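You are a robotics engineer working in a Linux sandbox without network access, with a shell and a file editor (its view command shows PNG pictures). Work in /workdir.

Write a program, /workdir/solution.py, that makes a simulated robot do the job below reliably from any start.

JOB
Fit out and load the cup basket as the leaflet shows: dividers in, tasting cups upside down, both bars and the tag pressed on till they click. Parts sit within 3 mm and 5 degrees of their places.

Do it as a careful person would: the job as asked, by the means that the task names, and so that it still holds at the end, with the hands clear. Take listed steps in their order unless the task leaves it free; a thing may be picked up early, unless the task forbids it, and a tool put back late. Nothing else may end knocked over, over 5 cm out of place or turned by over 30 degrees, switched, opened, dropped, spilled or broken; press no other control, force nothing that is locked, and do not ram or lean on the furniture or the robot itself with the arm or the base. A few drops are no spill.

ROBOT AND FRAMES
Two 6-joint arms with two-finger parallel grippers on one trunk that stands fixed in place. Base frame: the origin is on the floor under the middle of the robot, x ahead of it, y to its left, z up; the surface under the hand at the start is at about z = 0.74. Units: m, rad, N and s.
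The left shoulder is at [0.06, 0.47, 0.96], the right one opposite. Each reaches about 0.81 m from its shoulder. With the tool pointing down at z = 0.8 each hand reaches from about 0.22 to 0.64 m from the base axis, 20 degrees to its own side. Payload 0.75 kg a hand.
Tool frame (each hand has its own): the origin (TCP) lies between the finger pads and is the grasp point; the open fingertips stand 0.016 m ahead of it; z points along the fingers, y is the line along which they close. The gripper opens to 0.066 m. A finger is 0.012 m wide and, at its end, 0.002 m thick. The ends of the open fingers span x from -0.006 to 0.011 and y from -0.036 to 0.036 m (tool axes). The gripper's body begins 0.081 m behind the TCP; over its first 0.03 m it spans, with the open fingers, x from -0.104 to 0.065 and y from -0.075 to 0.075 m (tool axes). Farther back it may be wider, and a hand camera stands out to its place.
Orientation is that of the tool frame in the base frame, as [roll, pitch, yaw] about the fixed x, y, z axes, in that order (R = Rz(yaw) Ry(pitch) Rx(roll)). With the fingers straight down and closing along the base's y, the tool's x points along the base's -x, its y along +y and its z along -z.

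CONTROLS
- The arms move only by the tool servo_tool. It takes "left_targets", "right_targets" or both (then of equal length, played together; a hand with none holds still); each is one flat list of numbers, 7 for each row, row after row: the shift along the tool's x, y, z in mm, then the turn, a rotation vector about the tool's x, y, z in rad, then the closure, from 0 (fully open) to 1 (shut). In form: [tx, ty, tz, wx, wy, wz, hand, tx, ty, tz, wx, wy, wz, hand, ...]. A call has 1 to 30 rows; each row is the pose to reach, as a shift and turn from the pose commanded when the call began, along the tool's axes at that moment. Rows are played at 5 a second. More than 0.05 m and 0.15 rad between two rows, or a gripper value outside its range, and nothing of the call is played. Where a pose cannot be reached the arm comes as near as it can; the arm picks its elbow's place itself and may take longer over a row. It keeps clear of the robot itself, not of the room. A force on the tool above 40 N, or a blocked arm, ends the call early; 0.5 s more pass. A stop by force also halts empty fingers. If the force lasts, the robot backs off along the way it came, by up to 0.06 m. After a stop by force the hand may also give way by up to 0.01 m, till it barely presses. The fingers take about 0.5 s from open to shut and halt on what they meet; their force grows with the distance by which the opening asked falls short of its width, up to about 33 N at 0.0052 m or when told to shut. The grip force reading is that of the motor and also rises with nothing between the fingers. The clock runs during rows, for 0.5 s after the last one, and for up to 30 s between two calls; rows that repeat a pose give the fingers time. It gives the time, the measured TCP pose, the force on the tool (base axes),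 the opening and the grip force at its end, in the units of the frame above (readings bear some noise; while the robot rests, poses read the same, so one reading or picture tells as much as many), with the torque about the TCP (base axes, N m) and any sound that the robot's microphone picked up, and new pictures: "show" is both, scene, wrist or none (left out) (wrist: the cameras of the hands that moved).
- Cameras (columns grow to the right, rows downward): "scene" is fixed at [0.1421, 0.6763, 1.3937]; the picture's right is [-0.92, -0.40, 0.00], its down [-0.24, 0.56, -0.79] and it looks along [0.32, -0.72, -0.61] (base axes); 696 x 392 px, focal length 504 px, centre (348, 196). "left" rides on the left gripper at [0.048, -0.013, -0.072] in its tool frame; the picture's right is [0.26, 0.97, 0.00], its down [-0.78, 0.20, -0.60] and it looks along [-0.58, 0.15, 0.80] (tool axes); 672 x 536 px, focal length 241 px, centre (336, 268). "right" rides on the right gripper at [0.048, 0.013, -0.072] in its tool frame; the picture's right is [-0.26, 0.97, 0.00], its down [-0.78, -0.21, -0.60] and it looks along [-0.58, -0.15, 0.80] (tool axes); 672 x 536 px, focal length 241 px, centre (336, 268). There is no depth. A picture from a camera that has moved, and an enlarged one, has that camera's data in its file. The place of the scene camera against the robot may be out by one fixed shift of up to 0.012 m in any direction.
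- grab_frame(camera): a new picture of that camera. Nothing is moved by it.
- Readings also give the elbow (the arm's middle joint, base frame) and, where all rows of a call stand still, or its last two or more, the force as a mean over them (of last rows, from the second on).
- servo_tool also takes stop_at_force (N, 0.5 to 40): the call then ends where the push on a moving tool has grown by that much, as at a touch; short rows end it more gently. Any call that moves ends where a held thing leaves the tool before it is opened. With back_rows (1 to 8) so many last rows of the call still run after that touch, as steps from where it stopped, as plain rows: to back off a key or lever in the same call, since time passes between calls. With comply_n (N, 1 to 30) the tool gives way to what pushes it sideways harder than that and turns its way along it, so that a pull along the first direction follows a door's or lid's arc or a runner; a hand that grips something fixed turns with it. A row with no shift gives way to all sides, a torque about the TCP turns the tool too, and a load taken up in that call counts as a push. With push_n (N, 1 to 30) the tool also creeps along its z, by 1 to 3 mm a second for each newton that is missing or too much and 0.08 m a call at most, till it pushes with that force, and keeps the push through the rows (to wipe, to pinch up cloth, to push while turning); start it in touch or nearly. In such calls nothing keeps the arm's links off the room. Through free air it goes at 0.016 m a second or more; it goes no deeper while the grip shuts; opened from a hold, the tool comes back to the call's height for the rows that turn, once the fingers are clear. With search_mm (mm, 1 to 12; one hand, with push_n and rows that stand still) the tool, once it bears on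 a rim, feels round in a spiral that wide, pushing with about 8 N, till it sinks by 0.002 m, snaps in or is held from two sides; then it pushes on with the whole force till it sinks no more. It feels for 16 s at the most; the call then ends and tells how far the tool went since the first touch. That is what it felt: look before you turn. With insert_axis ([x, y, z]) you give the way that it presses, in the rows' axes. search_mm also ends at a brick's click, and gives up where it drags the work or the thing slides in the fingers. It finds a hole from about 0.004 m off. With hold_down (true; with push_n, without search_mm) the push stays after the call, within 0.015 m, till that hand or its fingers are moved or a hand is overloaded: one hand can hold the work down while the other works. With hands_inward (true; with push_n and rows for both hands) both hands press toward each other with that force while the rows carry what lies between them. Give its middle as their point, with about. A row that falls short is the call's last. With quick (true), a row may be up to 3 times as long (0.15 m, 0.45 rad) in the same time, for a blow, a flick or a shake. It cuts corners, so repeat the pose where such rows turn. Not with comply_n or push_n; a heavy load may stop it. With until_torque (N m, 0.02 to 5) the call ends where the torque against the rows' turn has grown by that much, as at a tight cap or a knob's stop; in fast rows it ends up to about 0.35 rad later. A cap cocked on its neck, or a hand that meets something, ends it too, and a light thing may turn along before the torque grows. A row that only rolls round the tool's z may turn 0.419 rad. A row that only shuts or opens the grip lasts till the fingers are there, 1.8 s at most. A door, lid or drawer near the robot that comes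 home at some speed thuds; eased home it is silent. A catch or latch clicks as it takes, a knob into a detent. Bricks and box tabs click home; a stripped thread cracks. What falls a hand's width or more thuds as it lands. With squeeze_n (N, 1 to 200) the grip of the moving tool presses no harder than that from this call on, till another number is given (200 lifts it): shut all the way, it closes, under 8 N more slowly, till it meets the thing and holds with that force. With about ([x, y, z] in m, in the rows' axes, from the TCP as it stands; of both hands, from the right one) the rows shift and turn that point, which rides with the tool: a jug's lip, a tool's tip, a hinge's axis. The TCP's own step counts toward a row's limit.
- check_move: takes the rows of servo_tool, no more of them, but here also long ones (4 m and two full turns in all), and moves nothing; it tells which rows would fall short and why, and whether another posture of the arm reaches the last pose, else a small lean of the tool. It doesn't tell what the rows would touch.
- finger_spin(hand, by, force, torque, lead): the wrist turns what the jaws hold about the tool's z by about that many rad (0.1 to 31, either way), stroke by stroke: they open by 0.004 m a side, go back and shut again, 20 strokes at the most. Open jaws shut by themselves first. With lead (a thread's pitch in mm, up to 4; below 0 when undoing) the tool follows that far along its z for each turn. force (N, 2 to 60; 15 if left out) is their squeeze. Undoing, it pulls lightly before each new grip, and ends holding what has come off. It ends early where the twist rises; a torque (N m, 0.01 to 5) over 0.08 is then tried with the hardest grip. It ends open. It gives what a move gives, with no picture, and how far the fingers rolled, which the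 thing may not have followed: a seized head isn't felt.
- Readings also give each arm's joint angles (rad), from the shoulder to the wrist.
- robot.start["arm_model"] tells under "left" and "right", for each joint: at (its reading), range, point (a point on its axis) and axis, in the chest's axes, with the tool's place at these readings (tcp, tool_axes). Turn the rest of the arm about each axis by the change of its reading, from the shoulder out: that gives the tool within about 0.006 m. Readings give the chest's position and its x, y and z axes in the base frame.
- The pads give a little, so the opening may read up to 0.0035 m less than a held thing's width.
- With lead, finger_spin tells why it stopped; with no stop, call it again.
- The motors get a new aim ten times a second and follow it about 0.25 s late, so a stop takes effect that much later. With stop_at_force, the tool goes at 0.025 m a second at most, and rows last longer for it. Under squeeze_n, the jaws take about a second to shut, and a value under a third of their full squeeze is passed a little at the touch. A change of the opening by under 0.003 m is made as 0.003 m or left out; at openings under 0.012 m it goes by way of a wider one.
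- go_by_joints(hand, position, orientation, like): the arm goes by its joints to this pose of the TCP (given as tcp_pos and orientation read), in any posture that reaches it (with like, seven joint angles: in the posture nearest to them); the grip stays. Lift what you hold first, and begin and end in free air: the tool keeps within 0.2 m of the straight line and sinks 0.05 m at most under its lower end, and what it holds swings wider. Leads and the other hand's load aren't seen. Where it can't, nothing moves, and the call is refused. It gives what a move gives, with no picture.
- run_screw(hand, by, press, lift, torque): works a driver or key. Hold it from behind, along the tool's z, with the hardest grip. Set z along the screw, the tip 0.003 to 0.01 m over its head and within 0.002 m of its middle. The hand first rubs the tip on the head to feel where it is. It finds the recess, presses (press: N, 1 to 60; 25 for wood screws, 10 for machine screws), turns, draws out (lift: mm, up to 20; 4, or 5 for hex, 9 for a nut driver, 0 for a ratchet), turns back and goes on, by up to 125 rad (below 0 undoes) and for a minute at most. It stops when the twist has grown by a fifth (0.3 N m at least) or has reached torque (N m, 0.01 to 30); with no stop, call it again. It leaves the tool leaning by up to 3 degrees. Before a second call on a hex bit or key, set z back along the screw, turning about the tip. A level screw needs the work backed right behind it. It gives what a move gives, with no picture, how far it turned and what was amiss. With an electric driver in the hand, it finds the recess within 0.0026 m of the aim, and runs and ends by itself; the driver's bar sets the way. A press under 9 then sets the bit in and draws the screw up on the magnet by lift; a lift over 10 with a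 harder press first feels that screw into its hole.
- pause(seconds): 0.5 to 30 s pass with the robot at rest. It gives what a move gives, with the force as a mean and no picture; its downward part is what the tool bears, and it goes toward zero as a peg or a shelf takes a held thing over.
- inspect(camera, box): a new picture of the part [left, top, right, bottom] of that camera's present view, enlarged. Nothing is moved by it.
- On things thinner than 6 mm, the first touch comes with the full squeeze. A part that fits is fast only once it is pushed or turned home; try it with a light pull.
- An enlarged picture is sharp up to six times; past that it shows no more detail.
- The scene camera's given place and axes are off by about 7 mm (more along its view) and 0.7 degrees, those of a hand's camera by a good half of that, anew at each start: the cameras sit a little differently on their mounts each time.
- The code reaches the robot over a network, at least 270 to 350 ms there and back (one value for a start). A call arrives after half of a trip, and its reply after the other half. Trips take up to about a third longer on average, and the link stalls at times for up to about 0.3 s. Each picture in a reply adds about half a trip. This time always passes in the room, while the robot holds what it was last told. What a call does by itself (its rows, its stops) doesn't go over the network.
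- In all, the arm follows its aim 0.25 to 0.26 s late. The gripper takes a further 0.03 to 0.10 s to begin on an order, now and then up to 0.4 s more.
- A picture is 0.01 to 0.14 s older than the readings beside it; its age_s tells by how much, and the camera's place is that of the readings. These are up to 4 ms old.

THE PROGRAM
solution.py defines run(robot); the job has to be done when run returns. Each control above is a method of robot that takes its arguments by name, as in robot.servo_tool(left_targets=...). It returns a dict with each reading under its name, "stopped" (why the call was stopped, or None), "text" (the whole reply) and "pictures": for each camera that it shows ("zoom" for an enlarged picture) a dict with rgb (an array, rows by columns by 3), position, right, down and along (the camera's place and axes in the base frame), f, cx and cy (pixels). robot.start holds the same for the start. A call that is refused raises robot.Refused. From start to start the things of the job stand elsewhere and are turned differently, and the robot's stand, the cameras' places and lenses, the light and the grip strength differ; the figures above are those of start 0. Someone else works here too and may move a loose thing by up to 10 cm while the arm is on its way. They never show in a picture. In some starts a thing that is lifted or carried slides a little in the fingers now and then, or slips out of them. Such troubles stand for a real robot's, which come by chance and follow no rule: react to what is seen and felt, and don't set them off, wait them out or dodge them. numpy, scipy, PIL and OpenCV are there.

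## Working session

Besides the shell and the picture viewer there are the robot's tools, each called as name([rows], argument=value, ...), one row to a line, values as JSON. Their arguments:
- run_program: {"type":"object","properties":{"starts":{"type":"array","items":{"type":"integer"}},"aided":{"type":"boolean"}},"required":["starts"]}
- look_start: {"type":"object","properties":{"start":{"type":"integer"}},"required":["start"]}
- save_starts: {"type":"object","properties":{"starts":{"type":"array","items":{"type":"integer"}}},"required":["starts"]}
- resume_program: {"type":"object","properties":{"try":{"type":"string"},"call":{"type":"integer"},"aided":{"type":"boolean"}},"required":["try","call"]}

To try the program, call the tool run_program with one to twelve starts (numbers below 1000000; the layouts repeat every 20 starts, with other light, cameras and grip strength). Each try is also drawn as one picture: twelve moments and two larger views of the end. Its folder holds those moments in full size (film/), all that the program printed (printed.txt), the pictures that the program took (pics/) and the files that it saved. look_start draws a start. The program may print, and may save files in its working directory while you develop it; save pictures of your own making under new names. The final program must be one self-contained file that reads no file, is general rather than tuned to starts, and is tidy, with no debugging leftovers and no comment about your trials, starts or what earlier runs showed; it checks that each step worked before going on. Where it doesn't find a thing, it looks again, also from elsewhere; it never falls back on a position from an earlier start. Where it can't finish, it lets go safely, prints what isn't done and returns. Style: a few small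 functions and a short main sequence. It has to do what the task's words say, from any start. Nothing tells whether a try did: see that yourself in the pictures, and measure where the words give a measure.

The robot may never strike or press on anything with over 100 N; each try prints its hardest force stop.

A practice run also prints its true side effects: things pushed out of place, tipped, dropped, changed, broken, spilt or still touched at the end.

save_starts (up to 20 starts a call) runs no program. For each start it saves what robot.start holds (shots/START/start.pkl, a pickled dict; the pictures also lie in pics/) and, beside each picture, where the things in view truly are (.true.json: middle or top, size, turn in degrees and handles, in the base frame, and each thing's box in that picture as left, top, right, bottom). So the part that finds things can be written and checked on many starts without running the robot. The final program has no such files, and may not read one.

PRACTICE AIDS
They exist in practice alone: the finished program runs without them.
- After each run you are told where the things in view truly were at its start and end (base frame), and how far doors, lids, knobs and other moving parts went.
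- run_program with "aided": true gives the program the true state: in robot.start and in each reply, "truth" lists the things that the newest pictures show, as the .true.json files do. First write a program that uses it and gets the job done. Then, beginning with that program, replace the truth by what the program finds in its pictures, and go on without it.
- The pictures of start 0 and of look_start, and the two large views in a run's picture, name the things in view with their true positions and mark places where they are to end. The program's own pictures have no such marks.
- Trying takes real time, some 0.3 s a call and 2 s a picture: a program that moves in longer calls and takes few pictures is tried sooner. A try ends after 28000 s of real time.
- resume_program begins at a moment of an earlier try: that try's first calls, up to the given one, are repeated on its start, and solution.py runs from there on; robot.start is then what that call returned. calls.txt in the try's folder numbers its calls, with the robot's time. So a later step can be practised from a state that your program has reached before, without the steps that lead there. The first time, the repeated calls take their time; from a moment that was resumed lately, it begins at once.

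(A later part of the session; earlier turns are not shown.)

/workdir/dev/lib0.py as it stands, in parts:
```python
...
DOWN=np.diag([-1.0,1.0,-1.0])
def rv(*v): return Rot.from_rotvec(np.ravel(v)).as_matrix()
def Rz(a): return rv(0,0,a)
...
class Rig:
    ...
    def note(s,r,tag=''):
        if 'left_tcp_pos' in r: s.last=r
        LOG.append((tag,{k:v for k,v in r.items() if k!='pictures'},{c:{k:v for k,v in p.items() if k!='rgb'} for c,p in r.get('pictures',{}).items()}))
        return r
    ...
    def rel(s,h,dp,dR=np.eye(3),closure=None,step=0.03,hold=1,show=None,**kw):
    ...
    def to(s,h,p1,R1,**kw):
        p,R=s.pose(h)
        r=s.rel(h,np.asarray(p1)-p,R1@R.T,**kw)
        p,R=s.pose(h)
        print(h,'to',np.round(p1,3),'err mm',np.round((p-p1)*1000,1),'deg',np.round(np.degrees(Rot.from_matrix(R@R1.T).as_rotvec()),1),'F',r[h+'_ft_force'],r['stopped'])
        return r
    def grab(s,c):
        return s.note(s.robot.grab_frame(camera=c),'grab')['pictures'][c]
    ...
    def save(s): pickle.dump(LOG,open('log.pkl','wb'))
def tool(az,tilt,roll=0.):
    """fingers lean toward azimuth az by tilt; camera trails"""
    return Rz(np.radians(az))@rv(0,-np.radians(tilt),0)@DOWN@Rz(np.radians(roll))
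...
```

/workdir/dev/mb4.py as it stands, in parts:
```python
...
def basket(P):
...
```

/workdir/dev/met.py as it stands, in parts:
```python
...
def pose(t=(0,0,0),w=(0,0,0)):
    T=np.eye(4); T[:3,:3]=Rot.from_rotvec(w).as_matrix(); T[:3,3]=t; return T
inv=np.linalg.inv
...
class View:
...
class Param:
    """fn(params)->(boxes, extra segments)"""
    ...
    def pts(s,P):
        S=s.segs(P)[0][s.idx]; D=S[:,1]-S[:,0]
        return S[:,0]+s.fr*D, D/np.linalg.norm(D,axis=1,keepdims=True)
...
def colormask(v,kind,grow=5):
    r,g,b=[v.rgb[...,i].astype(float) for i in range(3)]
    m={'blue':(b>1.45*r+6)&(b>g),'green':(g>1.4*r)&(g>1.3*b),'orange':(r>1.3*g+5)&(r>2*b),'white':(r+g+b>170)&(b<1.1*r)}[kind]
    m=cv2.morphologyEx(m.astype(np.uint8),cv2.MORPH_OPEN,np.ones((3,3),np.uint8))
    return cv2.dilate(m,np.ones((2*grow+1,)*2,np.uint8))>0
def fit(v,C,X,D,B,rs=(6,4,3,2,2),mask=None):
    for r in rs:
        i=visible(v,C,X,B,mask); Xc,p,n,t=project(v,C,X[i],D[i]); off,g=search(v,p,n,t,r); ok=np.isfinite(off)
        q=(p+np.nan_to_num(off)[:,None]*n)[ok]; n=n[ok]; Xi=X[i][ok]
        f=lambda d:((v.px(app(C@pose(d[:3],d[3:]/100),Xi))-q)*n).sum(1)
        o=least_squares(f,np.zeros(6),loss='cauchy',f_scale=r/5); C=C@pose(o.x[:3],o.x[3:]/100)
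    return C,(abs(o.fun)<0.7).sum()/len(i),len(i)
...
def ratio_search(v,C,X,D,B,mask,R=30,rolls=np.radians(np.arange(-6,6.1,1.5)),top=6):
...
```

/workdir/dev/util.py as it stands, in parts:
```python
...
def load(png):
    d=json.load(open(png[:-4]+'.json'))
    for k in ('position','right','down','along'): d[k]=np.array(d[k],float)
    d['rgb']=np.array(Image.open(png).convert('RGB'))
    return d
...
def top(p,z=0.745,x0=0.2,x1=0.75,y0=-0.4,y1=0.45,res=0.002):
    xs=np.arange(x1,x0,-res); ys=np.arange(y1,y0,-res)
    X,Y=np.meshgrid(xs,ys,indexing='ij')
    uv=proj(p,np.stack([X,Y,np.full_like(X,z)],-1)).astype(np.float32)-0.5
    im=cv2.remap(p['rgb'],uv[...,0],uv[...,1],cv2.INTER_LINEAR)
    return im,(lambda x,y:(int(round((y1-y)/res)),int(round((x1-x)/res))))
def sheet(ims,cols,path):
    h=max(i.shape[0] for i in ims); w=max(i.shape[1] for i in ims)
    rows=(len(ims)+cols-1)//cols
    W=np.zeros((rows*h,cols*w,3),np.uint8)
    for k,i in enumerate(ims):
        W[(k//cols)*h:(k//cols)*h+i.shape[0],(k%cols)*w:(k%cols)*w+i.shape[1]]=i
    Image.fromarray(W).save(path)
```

```bash
cd /workdir
cat > dev/kin.py <<'EOF'
SHOULDER={'left':np.array([60.,470,960]),'right':np.array([60.,-470,960])}
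L1,L2,L3=305.85,300.,199.8
LINK=np.array([[0,0,1.],[0,1,0],[-1,0,0]])
def Rx(a): return rv(a,0,0)
def Ry(a): return rv(0,a,0)
def fk(h,q):
    A=Rz(q[0]); B=A@Ry(q[1]+q[2]-np.pi/2); C=B@Rx(q[3])@Ry(q[4])@Rx(q[5])
    T=np.eye(4); T[:3,:3]=C@LINK; T[:3,3]=SHOULDER[h]+L1*(A@Ry(q[1]+0.196))[:,2]+L2*B[:,0]+L3*C[:,0]
    return T
def ik(h,T):
    w=T[:3,3]-L3*T[:3,2]-SHOULDER[h]; d=np.linalg.norm(w); yaw=np.arctan2(w[1],w[0])
    bend=np.arccos(np.clip((d*d-L1*L1-L2*L2)/(2*L1*L2),-1,1))
    up=np.arctan2(np.hypot(w[0],w[1]),w[2])-np.arctan2(L2*np.sin(bend),L1+L2*np.cos(bend))
    M=(Rz(yaw)@Ry(up+bend-np.pi/2)).T@T[:3,:3]@LINK.T
    return np.array([yaw,up-0.196,bend+0.196,np.arctan2(M[1,0],-M[2,0]),np.arccos(np.clip(M[0,0],-1,1)),np.arctan2(M[0,1],M[0,2])])
def joints(r,h):
    q=np.array(r[h+'_joint angles'])[[0,1,3,4,5,6]]
    return q*([-1,1,1,-1,1,-1] if h=='left' else 1)
def tcp(r,h):
    T=np.eye(4); T[:3,:3]=Rot.from_euler('xyz',r[h+'_orientation']).as_matrix(); T[:3,3]=np.array(r[h+'_tcp_pos'])*1000; return T
def rows_for(T0,Ts,closure):
    out=[]
    for T in Ts:
        D=np.linalg.inv(T0)@T; out+=[*D[:3,3],*Rot.from_matrix(D[:3,:3]).as_rotvec(),closure]
    return [float(x) for x in out]
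EOF
cat dev/lib0.py dev/kin.py > solution.py; cat >> solution.py <<'EOF'
def run(robot):
    g=Rig(robot); h='left'
    g.to('right',[0.30,-0.35,1.0],DOWN)
    R=tool(-90,20); p=[0.50,0.08,0.85]
    r=g.note(robot.go_by_joints(hand=h,position=p,orientation=[float(a) for a in Rot.from_matrix(R).as_euler('xyz')])); print(r['text'])
    Tc=np.eye(4); Tc[:3,:3]=R; Tc[:3,3]=np.array(p)*1000
    q0=ik(h,Tc); print(q0,joints(r,h),ik(h,tcp(r,h)))
    D=[]
    amp=np.array([1,1,-1.5,2,1,2])
    seq=[1,2,3,4,5,4,3,2,1,0,-1,-2,-3,-4,-5,-4,-3,-2,-1,0,1,2,3,4,5]
    for k in seq:
        q=q0+k*0.008*amp; T=fk(h,q)
        r=g.note(robot.servo_tool(left_targets=rows_for(Tc,[T]*3,0.),show='wrist')); Tc=T
        D.append((q,r['time'],joints(r,h),tcp(r,h),r[h+'_ft_force'],r[h+'_wrist_torque']))
    for k in range(6):
        r=g.note(robot.pause(seconds=[0.5,1,2,4,8,16][k])); D.append((q,r['time'],joints(r,h),tcp(r,h),r[h+'_ft_force'],r[h+'_wrist_torque']))
    pickle.dump(D,open('sweep.pkl','wb'))
    g.save()
EOF
```

```text
(no output)
```

run_program(starts=[4])

```text
start 4: the program ran to its end; ended at 84 s after 33 calls; force stops 0; side effects: none; picture: runs/007_start4/film.png
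truly, at the start (base frame, m): 
truly, at the end (base frame, m): 
right to [ 0.3  -0.35  1.  ] err mm [-0.7  2.5 -0.1] deg [ 0.3  0.1 -0.3] F [2.6, 1.6, 1.6] None
time: 5.0
left_tcp_pos: [0.4944, 0.083, 0.8393]
left_orientation: [-3.12, 0.328, 1.578]
left_ft_force: [-3.6, 2.0, 0.7]
left_wrist_torque: [0.08, 0.04, 0.05]
left_finger_gap: 0.0661
left_gripper_force: 0.1
left_joint angles: [0.635, 0.815, 0.0, 1.075, 0.309, 1.087, -1.056]
left_elbow: [0.2689, 0.316, 1.122]
right_tcp_pos: [0.299, -0.3478, 0.9997]
right_orientation: [3.136, -0.002, 3.136]
right_ft_force: [2.8, 2.0, 0.5]
right_wrist_torque: [-0.01, 0.05, -0.07]
right_finger_gap: 0.0661
right_gripper_force: 0.1
right_joint angles: [0.469, -0.276, 0.0, 2.068, 0.005, 1.349, 0.471]
right_elbow: [0.0383, -0.481, 1.265]
chest position: [-0.0001, -0.0, 0.9601]
chest axes: [[1.0, 0.0, 0.0], [0.0, 1.0, 0.0], [0.0, 0.0, 1.0]]
[-0.63126591  0.80696147  1.05714919 -0.31715007  1.0872539   1.06106327] [-0.635  0.815  1.075 -0.309  1.087  1.056] [-0.6345811   0.8155522   1.07346475 -0.31058889  1.08961797  1.05468273]
```

```bash
cd /workdir/dev; cat > an1.py <<'EOF'
from met import *
import mb4
exec(open('lib0.py').read()); exec(open('kin.py').read())
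np.set_printoptions(suppress=True,linewidth=200)
P,_=pickle.load(open('/workdir/tmp/bfit2.pkl','rb')); M=Param(mb4.basket,P,3.); X,D=M.pts(P); B=np.array(mb4.basket(P)[0])
S=pickle.load(open('/workdir/runs/007_start4/sweep.pkl','rb'))
fs=sorted(glob.glob('/workdir/runs/007_start4/pics/*left.png'))[1:]
W=pose((521,30.5,732),np.radians([3.7,-1.2,-1.7]))
for k,(q,t,j,T,F,Mo) in enumerate(S):
    s=''
    if k<len(fs):
        v=View(fs[k]); m=colormask(v,'blue',2)
        C=max((fit(v,c,X,D,B,(3,2,2,1.5),m) for c in ratio_search(v,inv(v.T)@W,X,D,B,m,R=10,rolls=[-.02,0,.02],top=2)),key=lambda o:o[1])[0]; W=v.T@C
        if k==0: W0=W
        E=W0@inv(W); Tt=E@T
        s=f'{np.round(Tt[:3,3]-T[:3,3],1)} {np.round(np.degrees(Rot.from_matrix(E[:3,:3]).as_rotvec()),2)}'
    print(round(t),np.round((q-j)*1000).astype(int),np.round(F,1),s)
EOF
python3 an1.py
```

```text
6 [  5  -9 -16  -1  -1   7] [-5.2  3.6  0.9] [0. 0. 0.] [ 0. -0. -0.]
8 [  6  -8 -19  -1   3   2] [-6.1  2.8  0.2] [0.4 0.2 0.1] [-0.   -0.02 -0.01]
10 [  4 -10 -19   5   3   1] [-4.6  2.2  0.5] [0.6 0.2 0.3] [-0.02 -0.06 -0.03]
11 [  5 -11 -16  -2  -3   4] [-5.8  3.7 -0.4] [0.4 0.4 0.4] [-0.05 -0.02 -0.07]
13 [  4  -6 -22   0   5   7] [-2.1  1.5  0.9] [0.3 0.1 0.6] [-0.07 -0.07 -0.08]
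15 [ -4 -14 -10  -7  -3  -6] [-0.2  0.6  0.2] [0.7 0.2 0.6] [-0.05 -0.05 -0.08]
16 [ -5 -22  -2  -5  -6  -6] [ 2.4 -1.3  0.7] [0.5 0.1 0.4] [-0.06 -0.06 -0.07]
18 [ -2 -30 -11  -7   2  -7] [ 4.8 -4.1 -0.5] [0.6 0.5 0.4] [-0.01 -0.07  0.  ]
20 [ -3 -37  -6  -4  -1  -7] [ 5.  -3.9 -1.2] [0.7 0.8 0.4] [-0.02 -0.03  0.04]
22 [ -4 -39  -6  -8   0  -5] [ 6.4 -3.6 -1.3] [0.8 0.4 0.3] [-0.    0.    0.05]
23 [ -4 -41  -1  -5  -3  -4] [ 4.4 -3.2 -1.3] [0.8 0.6 0.2] [-0.01  0.01  0.08]
25 [ -3 -40  -1 -10  -2  -4] [ 5.9 -4.2 -1.2] [0.5 0.5 0. ] [-0.04  0.06  0.07]
27 [ -4 -44   7 -11  -9   1] [ 6.3 -3.4 -1.8] [ 1.   0.5 -0.2] [-0.06  0.05  0.05]
28 [ -3 -38  -2  -4  -3  -3] [ 4.1 -3.2 -1.1] [ 0.7  0.7 -0. ] [-0.01  0.09  0.1 ]
30 [ -3 -38  -7  -8   3  -5] [ 6.4 -4.6 -1.5] [ 0.6  0.6 -0.4] [0.   0.06 0.15]
32 [  5 -30 -19  -1   3   7] [ 1.2 -1.4 -1.7] [ 0.6  0.7 -0.3] [-0.    0.05  0.15]
34 [  5 -22 -19   2   4   2] [-2.9  0.5 -0.4] [ 0.8  0.4 -0.3] [-0.03  0.08  0.1 ]
35 [  2 -14 -17  -2  -1   3] [-3.9  1.9  0.2] [ 0.3  0.1 -0.3] [-0.07  0.13  0.05]
37 [  7  -9 -17  -5  -1  14] [-4.8  3.2 -0.2] [-0.   0.1 -0.4] [-0.01  0.08  0.01]
38 [  4  -8 -15  -5  -6   7] [-6.2  4.   1. ] [ 0.2  0.2 -0.1] [ 0.    0.01 -0.01]
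40 [  5  -4 -25  -1   2   2] [-4.9  3.8  0.7] [ 0.3  0.2 -0.2] [-0.03 -0.01 -0.  ]
42 [  3  -6 -25   3   2   0] [-5.6  3.   0.7] [0.3 0.2 0.1] [-0.02 -0.02 -0.01]
44 [  2  -5 -24   2   6   2] [-4.8  3.3  1. ] [ 0.4 -0.   0.3] [-0.04 -0.06 -0.04]
45 [  3 -13 -14  -2  -2   1] [-1.   0.2  1.4] [0.5 0.3 0.3] [-0.06 -0.06 -0.08]
47 [  2 -10 -15   4  -2   5] [-5.3  3.2  0.4] [0.5 0.  0.4] [-0.07 -0.05 -0.09]
49 [  2 -10 -14   4  -2   5] [-6.   2.4 -0.1] 
50 [  2 -12 -14   4  -2   5] [-4.5  3.5  0.4] 
53 [  2 -12 -12   4  -2   5] [-4.   3.7  0.9] 
58 [  1 -13 -10   4  -2   3] [-4.8  2.   1.4] 
67 [  1 -15  -8   2  -2   3] [-2.   1.4  0.5] 
84 [  1 -17  -7   2  -2   3] [-1.3  0.2  0.1] 
```

```bash
cd /workdir; cat dev/lib0.py dev/kin.py > solution.py; cat >> solution.py <<'EOF'
def run(robot):
    g=Rig(robot); h='left'
    np.set_printoptions(suppress=True,linewidth=200)
    R=tool(-90,20); p=[0.50,0.08,0.87]
    r=g.note(robot.go_by_joints(hand=h,position=p,orientation=[float(a) for a in Rot.from_matrix(R).as_euler('xyz')]))
    Tc=np.eye(4); Tc[:3,:3]=R; Tc[:3,3]=np.array(p)*1000
    def go(tag,d,n=1,hold=0,**kw):
        nonlocal Tc
        Ts=[]
        for i in list(range(1,n+1))+[n]*hold:
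            T=Tc.copy(); T[:3,3]+=np.array(d)*i/n; Ts.append(T)
        t0=g.last['time']
        r=g.note(robot.servo_tool(left_targets=rows_for(Tc,Ts,0.),show='none',**kw)); Tc=T
        M=tcp(r,h)
        print(tag,round(r['time']-t0,1),np.round((ik(h,Tc)-joints(r,h))*1000).astype(int),np.round(M[:3,3]-Tc[:3,3],1),np.round(np.degrees(Rot.from_matrix(M[:3,:3]@Tc[:3,:3].T).as_rotvec()),2),r['stopped'] or '')
    for i in range(6): go('zero',[0,0,0])
    for i in range(3): go('zero10',[0,0,0],1,10)
    go('dn',[0,0,-10],3)
    for i in range(8): go('dn1',[0,0,-1])
    for i in range(6): go('dn4 slow',[0,0,-4],8,2)
    go('up',[0,0,40],3)
    for i in range(6): go('up4',[0,0,4],1)
    go('dn',[0,0,-25],3)
    for i in range(5): go('dn4 sf',[0,0,-4],2,stop_at_force=20)
    go('x',[-10,0,0],3)
    for i in range(8): go('x-1',[-1,0,0],1,2)
    g.save()
EOF
```

```text
(no output)
```

run_program(starts=[4])

```text
start 4: the program ran to its end; ended at 76 s after 47 calls; force stops 0; side effects: none; picture: runs/008_start4/film.png
truly, at the start (base frame, m): 
truly, at the end (base frame, m): 
[-1.6  1.2 -6.8] [0.69 0.74 0.15] 
dn1 1.1 [  1 -14   5  -5 -11   6] [-1.5  1.2 -6.7] [0.69 0.84 0.11] 
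dn1 1.2 [  1 -13   5  -4  -9   5] [-1.6  1.2 -6.4] [0.69 0.74 0.04] 
dn1 1.1 [  1 -14   6  -4 -11   6] [-1.6  1.3 -6.2] [ 0.69  0.84 -0.  ] 
dn1 1.1 [  1 -13   8  -5 -12   6] [-1.4  1.1 -6.1] [0.69 0.74 0.04] 
dn1 1.1 [  1 -12   3  -5  -9   7] [-1.8  1.7 -6.7] [0.8  0.84 0.11] 
dn1 1.1 [  1 -11   3  -5  -9   5] [-1.7  1.7 -6. ] [ 0.69  0.84 -0.  ] 
dn4 slow 2.9 [  1 -15   1  -6 -10   7] [-2.2  2.  -7.9] [0.86 0.95 0.08] 
dn4 slow 2.9 [  1 -12   6  -5 -13   7] [-1.9  1.5 -6.2] [0.8  0.84 0.11] 
dn4 slow 2.9 [  1 -13   2  -5  -8   4] [-2.3  2.2 -7.3] [ 0.8   0.84 -0.  ] 
dn4 slow 2.9 [  1 -13  -1  -5  -9   3] [-2.8  2.4 -8.3] [ 0.86  0.95 -0.04] 
dn4 slow 2.9 [  1 -12  -2  -5  -8   4] [-3.   2.6 -8. ] [0.86 0.95 0.08] 
dn4 slow 2.8 [  1 -10  -1  -5  -8   2] [-2.4  2.  -6.8] [ 0.69  0.84 -0.  ] 
up 1.6 [  1 -43 -10   1  -5  -8] [ -6.7   4.4 -28.1] [ 1.88  2.58 -0.48] 
up4 1.1 [  1 -42  -9   0  -7  -6] [ -6.8   4.3 -27.9] [ 1.88  2.64 -0.38] 
up4 1.1 [  1 -41 -10  -1  -7  -6] [ -6.5   4.5 -26.7] [ 1.77  2.58 -0.37] 
up4 1.1 [  1 -43  -9   1  -8  -6] [ -6.4   4.3 -28.3] [ 1.88  2.64 -0.38] 
up4 1.1 [  1 -42  -9   0  -7  -6] [ -6.5   4.4 -27.7] [ 1.88  2.64 -0.38] 
up4 1.2 [  1 -46  -6   0  -7  -6] [ -5.6   3.9 -28.2] [ 1.88  2.64 -0.38] 
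up4 1.0 [  1 -43  -4   0  -9  -4] [ -5.6   3.6 -27.6] [ 1.88  2.64 -0.38] 
dn 1.5 [  1 -19  15  -6 -15   9] [-0.2  1.  -6.6] [0.8  0.95 0.13] 
dn4 sf 1.3 [  1 -15  10  -5 -12   8] [-0.6  1.4 -6.4] [0.69 0.84 0.23] 
dn4 sf 1.3 [  1 -14   4  -5  -9   7] [-1.4  1.7 -6.6] [0.69 0.74 0.15] 
dn4 sf 1.3 [  1 -12   4  -4  -9   6] [-1.5  2.  -6.5] [0.8  0.84 0.11] 
dn4 sf 1.3 [ 1 -9 -2 -5 -6  4] [-1.8  2.5 -6.1] [0.69 0.74 0.15] 
dn4 sf 1.2 [  1 -13   2  -6  -8   6] [-1.7  2.2 -7.4] [0.8  0.84 0.11] 
x 1.5 [ -5 -43   6  -5  -9   4] [ -2.2   5.7 -23.2] [1.65 2.1  0.26] 
x-1 1.5 [ -6 -43   5  -6  -9   3] [ -2.1   6.3 -23.6] [1.82 2.11 0.26] 
x-1 1.5 [ -5 -42   4  -6  -8   3] [ -2.2   6.9 -23.4] [1.82 2.11 0.38] 
x-1 1.5 [ -5 -44   6  -4 -10   3] [ -1.8   6.3 -23.8] [1.82 2.11 0.26] 
x-1 1.4 [ -5 -42  -3  -4  -4   3] [ -3.3   6.4 -24.4] [1.82 2.11 0.26] 
x-1 1.5 [ -6 -40  -4  -5  -5   3] [ -3.1   6.7 -23.8] [1.82 2.11 0.26] 
x-1 1.6 [ -7 -43   2  -5  -7   2] [ -2.3   6.6 -23.5] [1.82 2.11 0.26] 
x-1 1.5 [ -4 -42   6  -5 -10   2] [ -2.4   5.9 -23. ] [1.65 2.1  0.14] 
x-1 1.6 [ -5 -42   1  -4  -6   2] [ -2.3   6.4 -23.4] [1.71 1.99 0.24]
```

```bash
cd /workdir; cat runs/008_start4/printed.txt | head -24
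```

```text
zero 1.0 [  3 -12 -13  -5  -7   4] [ -5.6   3.1 -11.7] [1.2  1.39 0.04] 
zero 1.1 [  3 -12 -12  -5  -7   4] [ -5.4   3.1 -11.6] [1.2  1.39 0.04] 
zero 1.0 [  3 -12 -12  -5  -7   4] [ -5.3   3.  -11.6] [1.2  1.39 0.04] 
zero 1.1 [  3 -12 -12  -5  -6   4] [ -5.2   2.8 -11.3] [1.09 1.39 0.04] 
zero 1.2 [  3 -12 -10  -5  -6   4] [ -5.1   2.7 -11.3] [1.09 1.39 0.04] 
zero 1.1 [  3 -14 -10  -5  -6   4] [ -5.    2.7 -11.3] [1.09 1.39 0.04] 
zero10 3.1 [  3 -14 -10  -5  -6   4] [ -4.7   2.6 -11.3] [1.09 1.33 0.  ] 
zero10 3.1 [  3 -14  -8  -3  -6   4] [ -4.4   2.7 -11.5] [1.09 1.33 0.  ] 
zero10 3.2 [  1 -15  -8  -3  -6   4] [ -4.2   2.7 -11.6] [1.09 1.33 0.  ] 
dn 1.5 [  1 -13   3  -4  -9   6] [-1.7  1.  -6.6] [0.69 0.79 0.13] 
dn1 1.1 [  1 -14   4  -5  -9   7] [-1.9  1.4 -6.9] [0.8  0.84 0.11] 
dn1 1.0 [  1 -13   4  -5 -10   5] [-1.6  1.2 -6.8] [0.69 0.74 0.15] 
dn1 1.1 [  1 -14   5  -5 -11   6] [-1.5  1.2 -6.7] [0.69 0.84 0.11] 
dn1 1.2 [  1 -13   5  -4  -9   5] [-1.6  1.2 -6.4] [0.69 0.74 0.04] 
dn1 1.1 [  1 -14   6  -4 -11   6] [-1.6  1.3 -6.2] [ 0.69  0.84 -0.  ] 
dn1 1.1 [  1 -13   8  -5 -12   6] [-1.4  1.1 -6.1] [0.69 0.74 0.04] 
dn1 1.1 [  1 -12   3  -5  -9   7] [-1.8  1.7 -6.7] [0.8  0.84 0.11] 
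dn1 1.1 [  1 -11   3  -5  -9   5] [-1.7  1.7 -6. ] [ 0.69  0.84 -0.  ] 
dn4 slow 2.9 [  1 -15   1  -6 -10   7] [-2.2  2.  -7.9] [0.86 0.95 0.08] 
dn4 slow 2.9 [  1 -12   6  -5 -13   7] [-1.9  1.5 -6.2] [0.8  0.84 0.11] 
dn4 slow 2.9 [  1 -13   2  -5  -8   4] [-2.3  2.2 -7.3] [ 0.8   0.84 -0.  ] 
dn4 slow 2.9 [  1 -13  -1  -5  -9   3] [-2.8  2.4 -8.3] [ 0.86  0.95 -0.04] 
dn4 slow 2.9 [  1 -12  -2  -5  -8   4] [-3.   2.6 -8. ] [0.86 0.95 0.08] 
dn4 slow 2.8 [  1 -10  -1  -5  -8   2] [-2.4  2.  -6.8] [ 0.69  0.84 -0.  ] 
```

```bash
cd /workdir/dev; cat >> kin.py <<'EOF'
def jac(h,q):
    T=fk(h,q); J=np.zeros((6,6))
    for i in range(6):
        U=fk(h,q+1e-5*np.eye(6)[i]); J[:3,i]=(U[:3,3]-T[:3,3])/1e-5; J[3:,i]=Rot.from_matrix(U[:3,:3]@T[:3,:3].T).as_rotvec()/1e-5
    return J
EOF
cat > an2.py <<'EOF'
from met import *
exec(open('lib0.py').read()); exec(open('kin.py').read())
np.set_printoptions(suppress=True,linewidth=200,precision=3)
S=pickle.load(open('/workdir/runs/007_start4/sweep.pkl','rb'))
E=[];Tq=[]
for q,t,j,T,F,Mo in S:
    J=jac('left',j); J[:3]/=1000; Tq.append(-J.T@np.r_[F,Mo]); E.append(q-j)
E=np.array(E); Tq=np.array(Tq)
for i in range(6):
    k,b=np.polyfit(E[:,i],Tq[:,i],1); print(i,'K',round(k,1),'e0 mrad',round(-b/k*1000,1),'res',np.std(Tq[:,i]-k*E[:,i]-b).round(3),'tau range',Tq[:,i].min().round(2),Tq[:,i].max().round(2))
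print(np.c_[E*1000,Tq][:25:2])
# all logged torques
for run in('004_start4','006_start4','008_start4'):
    L=pickle.load(open(f'/workdir/runs/{run}/log.pkl','rb')); A=[]
    for tag,r,_ in L:
        if tag=='move':
            j=joints(r,'left'); J=jac('left',j); J[:3]/=1000; A.append(-J.T@np.r_[r['left_ft_force'],r['left_wrist_torque']])
    print(run,np.percentile(A,[3,25,75,97],axis=0))
EOF
python3 an2.py
```

```text
0 K 102.1 e0 mrad -0.6 res 0.348 tau range -1.0 1.0
1 K -13.4 e0 mrad -32.3 res 0.397 tau range -1.12 0.76
2 K 128.1 e0 mrad -9.3 res 0.833 tau range -2.06 1.76
3 K 12.6 e0 mrad -4.8 res 0.094 tau range -0.2 0.24
4 K -59.3 e0 mrad -5.1 res 0.986 tau range -1.4 1.44
5 K 10.5 e0 mrad -0.9 res 0.042 tau range -0.09 0.12
[[  4.734  -9.039 -15.851  -1.15   -0.746   7.063   0.354  -0.242  -1.489   0.061  -1.2     0.068]
 [  3.734 -10.039 -18.851   4.85    3.254   1.063   0.67   -0.331  -1.245   0.169  -0.967   0.063]
 [  3.734  -6.039 -21.851  -0.15    5.254   7.063   0.011   0.138  -0.494   0.056  -0.523   0.076]
 [ -5.266 -22.039  -1.851  -5.15   -5.746  -5.937  -0.225   0.764   0.992  -0.062   0.551  -0.078]
 [ -3.266 -37.039  -5.851  -4.15   -0.746  -6.937  -0.104   0.106   1.392   0.028   1.138  -0.059]
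 [ -4.266 -41.039  -0.851  -5.15   -2.746  -3.937  -0.259   0.017   1.207  -0.029   1.063  -0.086]
 [ -4.266 -44.039   7.149 -11.15   -8.746   1.063  -1.004  -0.099   1.497  -0.202   1.386  -0.082]
 [ -3.266 -38.039  -6.851  -8.15    3.254  -4.937  -0.639   0.07    1.756  -0.054   1.438  -0.07 ]
 [  4.734 -22.039 -18.851   1.85    4.254   2.063   0.91   -0.626  -0.951   0.195  -0.623   0.076]
 [  6.734  -9.039 -16.851  -5.15   -0.746  14.063   0.44   -0.784  -1.678  -0.011  -1.102   0.075]
 [  4.734  -4.039 -24.851  -1.15    2.254   2.063   0.161  -0.409  -1.591  -0.045  -1.234   0.069]
 [  1.734  -5.039 -23.851   1.85    6.254   2.063   0.231  -0.239  -1.415   0.07   -1.19    0.102]
 [  1.734 -10.039 -14.851   3.85   -1.746   5.063   0.376  -0.548  -1.591   0.023  -1.18    0.065]]
004_start4 [[-0.616 -0.816 -1.624 -0.217 -1.195 -0.072]
 [-0.047 -0.53  -0.85  -0.045 -0.635 -0.03 ]
 [ 0.147  0.319  0.95   0.046  0.747  0.06 ]
 [ 0.345  0.695  1.544  0.164  1.174  0.077]]
006_start4 [[-0.813 -1.007 -1.726 -0.263 -1.367 -0.071]
 [-0.212 -0.559 -1.078 -0.161 -0.674 -0.023]
 [ 0.322  0.205  0.538  0.033  0.399  0.05 ]
 [ 0.824  0.749  1.42   0.177  0.914  0.088]]Traceback (most recent call last):
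  File "/workdir/dev/an2.py", line 18, in <module>
    print(run,np.percentile(A,[3,25,75,97],axis=0))
              ~~~~~~~~~~~~~^^^^^^^^^^^^^^^^^^^^^^^
    return _quantile_unchecked(
        a, q, axis, out, overwrite_input, method, keepdims, weights)
    return _ureduce(a,
                    func=_quantile_ureduce_func,
    ...<5 lines>...
                    overwrite_input=overwrite_input,
                    method=method)
    r = func(a, **kwargs)
    result = _quantile(arr,
                       quantiles=q,
    ...<2 lines>...
                       out=out,
                       weights=wgt)
    slices_having_nans = np.isnan(arr[-1, ...])
                                  ~~~^^^^^^^^^
IndexError: index -1 is out of bounds for axis 0 with size 0
```

```bash
cd /workdir; cat dev/lib0.py dev/kin.py > solution.py; cat >> solution.py <<'EOF'
def run(robot):
    g=Rig(robot); h='left'
    np.set_printoptions(suppress=True,linewidth=200)
    R=tool(-90,20); p=[0.42,0.15,0.80]
    r=g.note(robot.go_by_joints(hand=h,position=[0.42,0.15,0.9],orientation=[float(a) for a in Rot.from_matrix(R).as_euler('xyz')]))
    Tc=np.eye(4); Tc[:3,:3]=R; Tc[:3,3]=[420,150,900]
    def go(tag,d,n=1,hold=0,**kw):
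        nonlocal Tc
        Ts=[]
        for i in list(range(1,n+1))+[n]*hold:
            T=Tc.copy(); T[:3,3]+=np.array(d)*i/n; Ts.append(T)
        r=g.note(robot.servo_tool(left_targets=rows_for(Tc,Ts,1.),show='none',**kw)); Tc=T
        M=tcp(r,h)
        print(tag,np.round((ik(h,Tc)-joints(r,h))*1000).astype(int),np.round(M[:3,3],1),np.round(M[:3,3]-Tc[:3,3],1),r['left_ft_force'],r['left_wrist_torque'],r['stopped'] or '')
    go('dn',[0,0,-110],5,4)
    for i in range(12):
        go('dn',[0,0,-8],2,4)
        if g.last['left_ft_force'][2]>24: break
    for i in range(8): go('up',[0,0,12],2,4)
    go('up',[0,0,60],3)
    g.closure['left']=1
    R=Rz(-1.57)@DOWN
    # drag the rack to the left, then the basket forward
    g.to('left',[0.385,0.0,0.85],R,closure=0.6); g.to('left',[0.38,0.0,0.78],R); g.to('left',[0.38,0.0,0.78],R)
    g.rel('left',[0,0,0],closure=1,hold=4); g.rel('left',[-0.075,0,0],step=0.01); g.rel('left',[0,0,0],closure=0.6,hold=4); g.rel('left',[0,0,0.09])
    g.to('left',[0.444,0.02,0.85],R,closure=0.6); g.to('left',[0.444,0.02,0.78],R); g.to('left',[0.444,0.02,0.78],R)
    g.rel('left',[0,0,0],closure=1,hold=4); g.rel('left',[-0.075,0,0],step=0.01); g.rel('left',[0,0,0],closure=0.6,hold=4); g.rel('left',[0,0,0.09])
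    g.to('left',[0.3,0.3,1.0],R); g.grab('scene')
    g.save()
EOF
```

```text
(no output)
```

run_program(starts=[4])

```text
start 4: the program ran to its end; ended at 72 s after 35 calls; force stops 1, the hardest at 42 N; side effects: none; picture: runs/009_start4/film.png
truly, at the start (base frame, m): 
truly, at the end (base frame, m): 
06, 0.04, -0.01] 
dn [ 3 -7 -5 -8 -1  8] [416.6 151.7 769.7] [-3.4  1.7 -4.3] [-0.4, -0.4, 1.3] [0.04, 0.07, -0.01] 
dn [ 3 -7 -6 -5 -1  8] [416.2 152.1 760.7] [-3.8  2.1 -5.3] [-1.2, 0.3, 1.5] [0.02, 0.05, -0.01] 
dn [ 3 -3 -7 -6 -5  6] [416.  152.1 754.7] [-4.   2.1 -3.3] [-2.6, 2.6, 7.1] [0.12, 0.1, 0.01] 
dn [ -1  15  -8  -9 -20  12] [416.2 152.1 754.5] [-3.8  2.1  4.5] [-10.5, 10.8, 21.4] [0.26, 0.06, 0.09] 
dn [ -1  35 -12  -9 -39  12] [414.9 151.4 754.9] [-5.1  1.4 12.9] [0.6, 0.9, -0.1] [0.0, 0.03, 0.0] stopped in row 4 (left hand): the force on the tool passed its limit at 42 N (the readings are from after the stop); the commanded pose is now the measured one
dn [ -3  54 -15 -14 -42  19] [417.  151.1 754.7] [-3.   1.1 20.7] [-5.6, 4.9, 9.3] [0.12, 0.05, 0.04] 
dn [ -4  72 -20 -17 -58  22] [417.2 151.1 754.6] [-2.8  1.1 28.6] [-12.6, 12.3, 26.8] [0.34, 0.1, 0.07] 
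up [ -3  44 -14  -5 -37   8] [416.9 151.1 754.7] [-3.1  1.1 16.7] [-3.0, 0.9, 5.2] [0.03, 0.04, 0.0] 
up [ -3  18 -10  -9 -34   9] [414.1 153.3 755.5] [-5.9  3.3  5.5] [1.8, -1.2, -3.8] [-0.05, 0.0, -0.04] 
up [ -3  16  -8  -7 -35   6] [414.1 153.1 766.8] [-5.9  3.1  4.8] [1.7, -0.6, -2.3] [-0.04, -0.06, -0.06] 
up [ -3  16  -5  -8 -39   8] [413.7 153.4 779.1] [-6.3  3.4  5.1] [1.3, -0.8, -3.2] [-0.09, -0.06, 0.03] 
up [ -3  12  -6  -5 -40   5] [413.  153.9 789.6] [-7.   3.9  3.6] [-0.5, 0.1, -2.2] [-0.03, -0.04, 0.04] 
up [ -3  15  -9  -4 -38   1] [413.  154.  802.7] [-7.   4.   4.7] [0.7, -0.4, -3.0] [0.0, -0.01, -0.01] 
up [ -3  11  -6  -3 -39   3] [413.4 153.7 813.7] [-6.6  3.7  3.7] [0.4, -0.4, -2.2] [-0.05, -0.01, 0.03] 
up [ -3  12  -7  -4 -40   2] [413.  154.1 825.3] [-7.   4.1  3.3] [1.2, 0.5, -2.8] [-0.03, -0.03, 0.03] 
up [ -3   5   4   1 -43  -1] [414.1 153.1 884.8] [-5.9  3.1  2.8] [-0.3, -0.6, -2.4] [-0.04, -0.05, -0.01] 
left to [0.385 0.    0.85 ] err mm [ 6.8 -0.4 11. ] deg [-0.2 -1.   0.3] F [-4.0, 5.9, -0.6] None
left to [0.38 0.   0.78] err mm [ 3.5 -3.8  5.2] deg [-0.5 -0.8  0.4] F [-1.0, -0.1, 1.0] None
left to [0.38 0.   0.78] err mm [-0.1 -0.8  0.4] deg [0.1 0.  0.1] F [0.1, 0.9, 0.7] None
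left to [0.444 0.02  0.85 ] err mm [ 1.4 -3.9 16.3] deg [-1.2 -0.2  0.3] F [-4.9, 6.9, -0.1] None
left to [0.444 0.02  0.78 ] err mm [ 2.8 -2.7  4.9] deg [-0.7 -0.5  0.1] F [0.1, 1.0, 0.3] None
left to [0.444 0.02  0.78 ] err mm [ 0.6  0.2 -0.6] deg [-0.   0.1 -0. ] F [0.5, -0.8, 1.1] None
left to [0.3 0.3 1. ] err mm [-1.9  0.   7. ] deg [-1.5 -0.6  0. ] F [2.5, -2.2, 1.6] None
```

```bash
cd /workdir; cat runs/009_start4/printed.txt | head -14;  python3 - <<'EOF'
import sys; sys.path.insert(0,'/workdir/dev')
from util import *
fs=sorted(glob.glob('/workdir/runs/009_start4/pics/*scene.png'))
sheet([top(load(f),x0=0.2,x1=0.7,y0=-0.3,y1=0.4,res=0.0015)[0] for f in fs],2,'/workdir/tmp/a.png')
EOF
```

```text
dn [ 3 -3 -5 -6 -1  5] [416.9 151.4 786.7] [-3.1  1.4 -3.3] [-0.3, 0.1, 1.1] [0.06, 0.06, 0.03] 
dn [ 3 -9 -6 -5 -1  6] [416.3 151.7 776.8] [-3.7  1.7 -5.2] [-1.1, 1.3, 1.4] [0.06, 0.04, -0.01] 
dn [ 3 -7 -5 -8 -1  8] [416.6 151.7 769.7] [-3.4  1.7 -4.3] [-0.4, -0.4, 1.3] [0.04, 0.07, -0.01] 
dn [ 3 -7 -6 -5 -1  8] [416.2 152.1 760.7] [-3.8  2.1 -5.3] [-1.2, 0.3, 1.5] [0.02, 0.05, -0.01] 
dn [ 3 -3 -7 -6 -5  6] [416.  152.1 754.7] [-4.   2.1 -3.3] [-2.6, 2.6, 7.1] [0.12, 0.1, 0.01] 
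dn [ -1  15  -8  -9 -20  12] [416.2 152.1 754.5] [-3.8  2.1  4.5] [-10.5, 10.8, 21.4] [0.26, 0.06, 0.09] 
dn [ -1  35 -12  -9 -39  12] [414.9 151.4 754.9] [-5.1  1.4 12.9] [0.6, 0.9, -0.1] [0.0, 0.03, 0.0] stopped in row 4 (left hand): the force on the tool passed its limit at 42 N (the readings are from after the stop); the commanded pose is now the measured one
dn [ -3  54 -15 -14 -42  19] [417.  151.1 754.7] [-3.   1.1 20.7] [-5.6, 4.9, 9.3] [0.12, 0.05, 0.04] 
dn [ -4  72 -20 -17 -58  22] [417.2 151.1 754.6] [-2.8  1.1 28.6] [-12.6, 12.3, 26.8] [0.34, 0.1, 0.07] 
up [ -3  44 -14  -5 -37   8] [416.9 151.1 754.7] [-3.1  1.1 16.7] [-3.0, 0.9, 5.2] [0.03, 0.04, 0.0] 
up [ -3  18 -10  -9 -34   9] [414.1 153.3 755.5] [-5.9  3.3  5.5] [1.8, -1.2, -3.8] [-0.05, 0.0, -0.04] 
up [ -3  16  -8  -7 -35   6] [414.1 153.1 766.8] [-5.9  3.1  4.8] [1.7, -0.6, -2.3] [-0.04, -0.06, -0.06] 
up [ -3  16  -5  -8 -39   8] [413.7 153.4 779.1] [-6.3  3.4  5.1] [1.3, -0.8, -3.2] [-0.09, -0.06, 0.03] 
up [ -3  12  -6  -5 -40   5] [413.  153.9 789.6] [-7.   3.9  3.6] [-0.5, 0.1, -2.2] [-0.03, -0.04, 0.04] 
```

View /workdir/tmp/a.png

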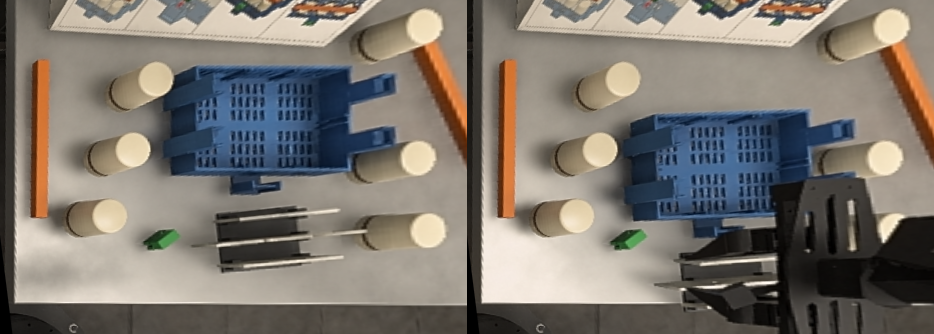

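```bash
cd /workdir/dev
cat > an3.py <<'EOF'
from met import *
import mb4
exec(open('lib0.py').read()); exec(open('kin.py').read())
np.set_printoptions(suppress=True,linewidth=200,precision=2)
P,CB=pickle.load(open('/workdir/tmp/bfit2.pkl','rb')); M=Param(mb4.basket,P,3.); X,D=M.pts(P); B=np.array(mb4.basket(P)[0])
res=pickle.load(open('/workdir/tmp/bposes.pkl','rb'))
st=pickle.load(open('/workdir/shots/4/start.pkl','rb'))
mount={h:inv(tcp(st,h))@View(st['pictures'][h]).T for h in('left','right')}; print(mount['left'])
obs=[]
for f,C in res.items():
    if 'left' not in f: continue
    v=View(f); C=C.copy(); C[:3,3]*=72/73.4; m=colormask(v,'blue',2)
    C,q,n=fit(v,C@pose((0,0,-1)),X,D,B,(3,2,2,1.5),m)
    if n*q>900: obs.append((f[14:],ik('left',v.T@inv(mount['left'])),C))
pickle.dump((obs,mount),open('/workdir/tmp/obs.pkl','wb'))
def grav(q):
    T=fk('left',q); J=jac('left',q); Tw=T[:3,3]-100*T[:3,2]
    t=(J[2]+np.cross(J[3:].T,Tw-T[:3,3])[:,2])*1.0
    a=q[1]+0.196; b=q[1]+q[2]
    t[1]+=-(L1*np.sin(a)*1.3+L2*np.sin(b)*0.4); t[2]+=-L2*np.sin(b)*0.4
    return -t/500
G=[grav(q) for _,q,_ in obs]
for use in (0,1):
    def f(x):
        out=[]
        W=pose((x[0],x[1],x[2]),(0,0,x[3]/100))
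        for (n,q,C),g in zip(obs,G):
            Tc=fk('left',q+x[4:10]/100+use*g*x[16:22]/100)@mount['left']@pose(x[10:13],x[13:16]/100)
            E=inv(W)@Tc@C; out+=[*E[:3,3],*(Rot.from_matrix(E[:3,:3]).as_rotvec()*200)]
        return np.r_[out,x[4:10]/3,x[10:13]/4,x[13:16]/0.7,x[16:22]/3]
    o=least_squares(f,[520,25,740,-4]+[0]*18); print(o.x)
    R=o.fun[:6*len(obs)].reshape(-1,6)*[1,1,1,.286,.286,.286]; print('rms',R.std(0))
for (n,q,C),r in zip(obs,R): print(n,q,r)
EOF
python3 an3.py
```

```text
[[  0.26  -0.77  -0.58  48.82]
 [  0.97   0.21   0.15 -12.45]
 [  0.    -0.6    0.8  -72.48]
 [  0.     0.     0.     1.  ]]
[509.61   9.67 741.21  -2.03  -0.     0.07  -0.16  -5.73  -1.44   0.32  -7.39   0.71   4.01   0.5   -0.4   -0.14   0.     0.     0.     0.     0.     0.  ]
rms [0.25 1.16 0.25 0.47 0.16 0.03]
[509.45  10.03 743.59  -2.02   0.    -0.57   0.49  -5.7   -1.28   0.3   -7.35   1.45   3.09   0.61  -0.37  -0.12   0.     0.2   -0.78  -2.51  -0.15   0.  ]
rms [0.27 1.13 0.31 0.45 0.16 0.04]
004_start4/pics/000_left.png [-1.06  0.29  1.2  -0.    1.67 -1.05] [-0.25 -0.23  0.02 -0.05 -0.32  0.01]
004_start4/pics/005_left.png [-0.9   0.77  0.92 -0.    1.45 -0.9 ] [-0.54  0.12  0.06  0.04 -0.04 -0.02]
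004_start4/pics/011_left.png [-0.8   0.67  1.24  0.    1.24 -0.2 ] [-0.05  0.03 -0.31  0.17  0.09  0.06]
004_start4/pics/017_left.png [-0.7   0.69  1.18  0.    1.26  0.86] [ 0.23 -1.3   0.01 -1.83  0.4  -0.04]
004_start4/pics/023_left.png [-0.89  0.8   1.1   0.    1.25 -0.89] [-0.44 -0.12 -0.06  0.05  0.05 -0.02]
004_start4/pics/029_left.png [-1.05  0.59  1.45  0.    1.1  -1.06] [-0.45 -0.13 -0.61  0.    0.16 -0.01]
006_start4/pics/000_left.png [-1.06  0.29  1.2  -0.    1.67 -1.05] [-0.25 -0.23  0.02 -0.05 -0.32  0.01]
006_start4/pics/005_left.png [-0.77  0.76  0.94  0.02  1.19 -0.08] [ 0.23 -0.09  0.09  0.1   0.01 -0.02]
006_start4/pics/010_left.png [-0.95  0.73  1.11  0.4   1.08 -1.09] [ 0.27  0.1   0.33  0.1  -0.06  0.04]
006_start4/pics/016_left.png [-0.57  0.78  0.95 -0.39  1.18  1.1 ] [ 0.18 -1.13  0.17  0.2   0.03 -0.08]
006_start4/pics/025_left.png [-0.63  0.74  1.1  -0.01  1.22  0.07] [ 0.07  0.04 -0.22  0.13  0.07 -0.02]
006_start4/pics/031_left.png [-0.78  0.46  1.62  0.45  0.79 -1.06] [ 0.02  0.49  0.49  0.11 -0.07  0.04]
006_start4/pics/039_left.png [-0.87  0.85  1.    0.03  1.11 -0.18] [ 0.22 -0.36 -0.    0.12  0.08  0.  ]
006_start4/pics/047_left.png [-1.31  0.48  1.54  0.61  1.05 -1.6 ] [ 0.47 -0.19  0.35  0.25 -0.02  0.03]
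006_start4/pics/052_left.png [-0.83  0.38  1.65 -0.42  0.81  0.98] [-0.13  3.9   0.67 -0.    0.08 -0.03]
006_start4/pics/057_left.png [-0.98  0.8   0.91  0.    1.44 -0.28] [ 0.23 -0.11 -0.38  0.09  0.06  0.01]
006_start4/pics/076_left.png [-0.55  0.38  2.09 -1.06  0.59  1.91] [ 0.09 -1.74 -0.3  -0.12  0.18 -0.04]
006_start4/pics/096_left.png [-0.48  0.18  2.   -0.2   0.89  1.22] [ 0.13 -0.57 -0.14  0.14 -0.05  0.03]
006_start4/pics/100_left.png [ 0.01  0.42  1.64 -0.48  1.13  1.8 ] [-0.05  1.53 -0.2   0.57  0.11  0.05]
```

```bash
cd /workdir
cat dev/lib0.py dev/kin.py > solution.py; cat >> solution.py <<'EOF'
def run(robot):
    g=Rig(robot); rng=np.random.default_rng(1); D=[]
    for h,s in(('left',1),('right',-1)):
        o='right' if h=='left' else 'left'
        g.to(o,[0.25,-s*0.42,1.05],DOWN)
        R=tool(-20*s,10); p=[0.42,0.2*s,0.92]
        g.note(robot.go_by_joints(hand=h,position=p,orientation=[float(a) for a in Rot.from_matrix(R).as_euler('xyz')]))
        Tc=np.eye(4); Tc[:3,:3]=R; Tc[:3,3]=np.array(p)*1000; qc=ik(h,Tc)
        def goq(q,closure=0.,show='none'):
            nonlocal Tc,qc
            n=int(np.ceil(max(np.abs(q-qc).sum()/0.14,np.linalg.norm(fk(h,q)[:3,3]-Tc[:3,3])/35,1)))
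            qs=[qc+(q-qc)*i/n for i in range(1,n+1)]+[q]*(4 if show!='none' else 0); q0=ik(h,tcp(g.last,h))
            for k in range(0,len(qs),30):
                r=g.note(robot.servo_tool(**{h+'_targets':rows_for(Tc,[fk(h,x) for x in qs[k:k+30]],closure)},show=show)); Tc=fk(h,qs[k:k+30][-1])
            qc=q; D.append((h,q,q0,ik(h,tcp(r,h)),r['stopped'],r[h+'_ft_force'],r[h+'_finger_gap']))
        for c in(0,0.3,0.6,0.9,1,0): goq(qc,c,'wrist')
        for i in range(12):
            az=-s*rng.uniform(20,55); tilt=rng.uniform(0,35); T=np.eye(4); T[:3,:3]=tool(az+rng.uniform(-45,45),tilt)
            z=rng.uniform(870,930); wz=z-L3*T[2,2]-960; d=rng.uniform(400,596) if i%2 else rng.uniform(560,596); r=np.sqrt(d*d-wz*wz)
            T[:3,3]=SHOULDER[h]+[r*np.cos(np.radians(az)),r*np.sin(np.radians(az)),wz]+L3*T[:3,2]
            if T[0,3]>560: continue
            q=ik(h,T); goq(q); goq(q+np.array([.03,-.06,.04,.03,.03,.03])); goq(q)
    pickle.dump(D,open('band.pkl','wb'))
EOF
```

```text
(no output)
```

run_program(starts=[0,10,15,24])

```text
start 0: the program ran to its end; ended at 148 s after 67 calls; force stops 0; side effects: none; picture: runs/010_start0/film.png
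truly, at the start (base frame, m): 
truly, at the end (base frame, m): 
right to [ 0.25 -0.42  1.05] err mm [0.5 1.3 1.2] deg [ 0.2 -0.2 -0. ] F [0.7, 1.6, 1.6] None
left to [0.25 0.42 1.05] err mm [-1.6 -4.7 -4.2] deg [-1.5 -0.4  0.5] F [1.7, -0.5, 2.4] None

start 10: the program ran to its end; ended at 142 s after 67 calls; force stops 0; side effects: none; picture: runs/010_start10/film.png
truly, at the start (base frame, m): 
truly, at the end (base frame, m): 
right to [ 0.25 -0.42  1.05] err mm [ 0.2  1.4 -1.4] deg [0.7 0.  0.1] F [1.9, 1.0, 1.1] None
left to [0.25 0.42 1.05] err mm [ 0.6 -3.1 -3.7] deg [-1.6 -0.5 -0.1] F [1.8, -1.2, 1.8] None

start 15: the program ran to its end; ended at 146 s after 67 calls; force stops 0; side effects: none; picture: runs/010_start15/film.png
truly, at the start (base frame, m): 
truly, at the end (base frame, m): 
right to [ 0.25 -0.42  1.05] err mm [1.2 2.1 1.1] deg [ 0.3 -0.1 -0. ] F [2.5, 1.5, 1.1] None
left to [0.25 0.42 1.05] err mm [ 0.2 -2.  -6. ] deg [-1.6 -0.7 -0.2] F [1.5, -1.2, 1.5] None

start 24: the program ran to its end; ended at 150 s after 67 calls; force stops 0; side effects: none; picture: runs/010_start24/film.png
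truly, at the start (base frame, m): 
truly, at the end (base frame, m): 
right to [ 0.25 -0.42  1.05] err mm [0.3 2.1 2. ] deg [ 0.5 -0.4 -0. ] F [2.3, 1.1, 1.6] None
left to [0.25 0.42 1.05] err mm [-4.7 -5.9 -5.4] deg [-1.4 -0.6  0.3] F [1.8, -0.6, 1.5] None
```

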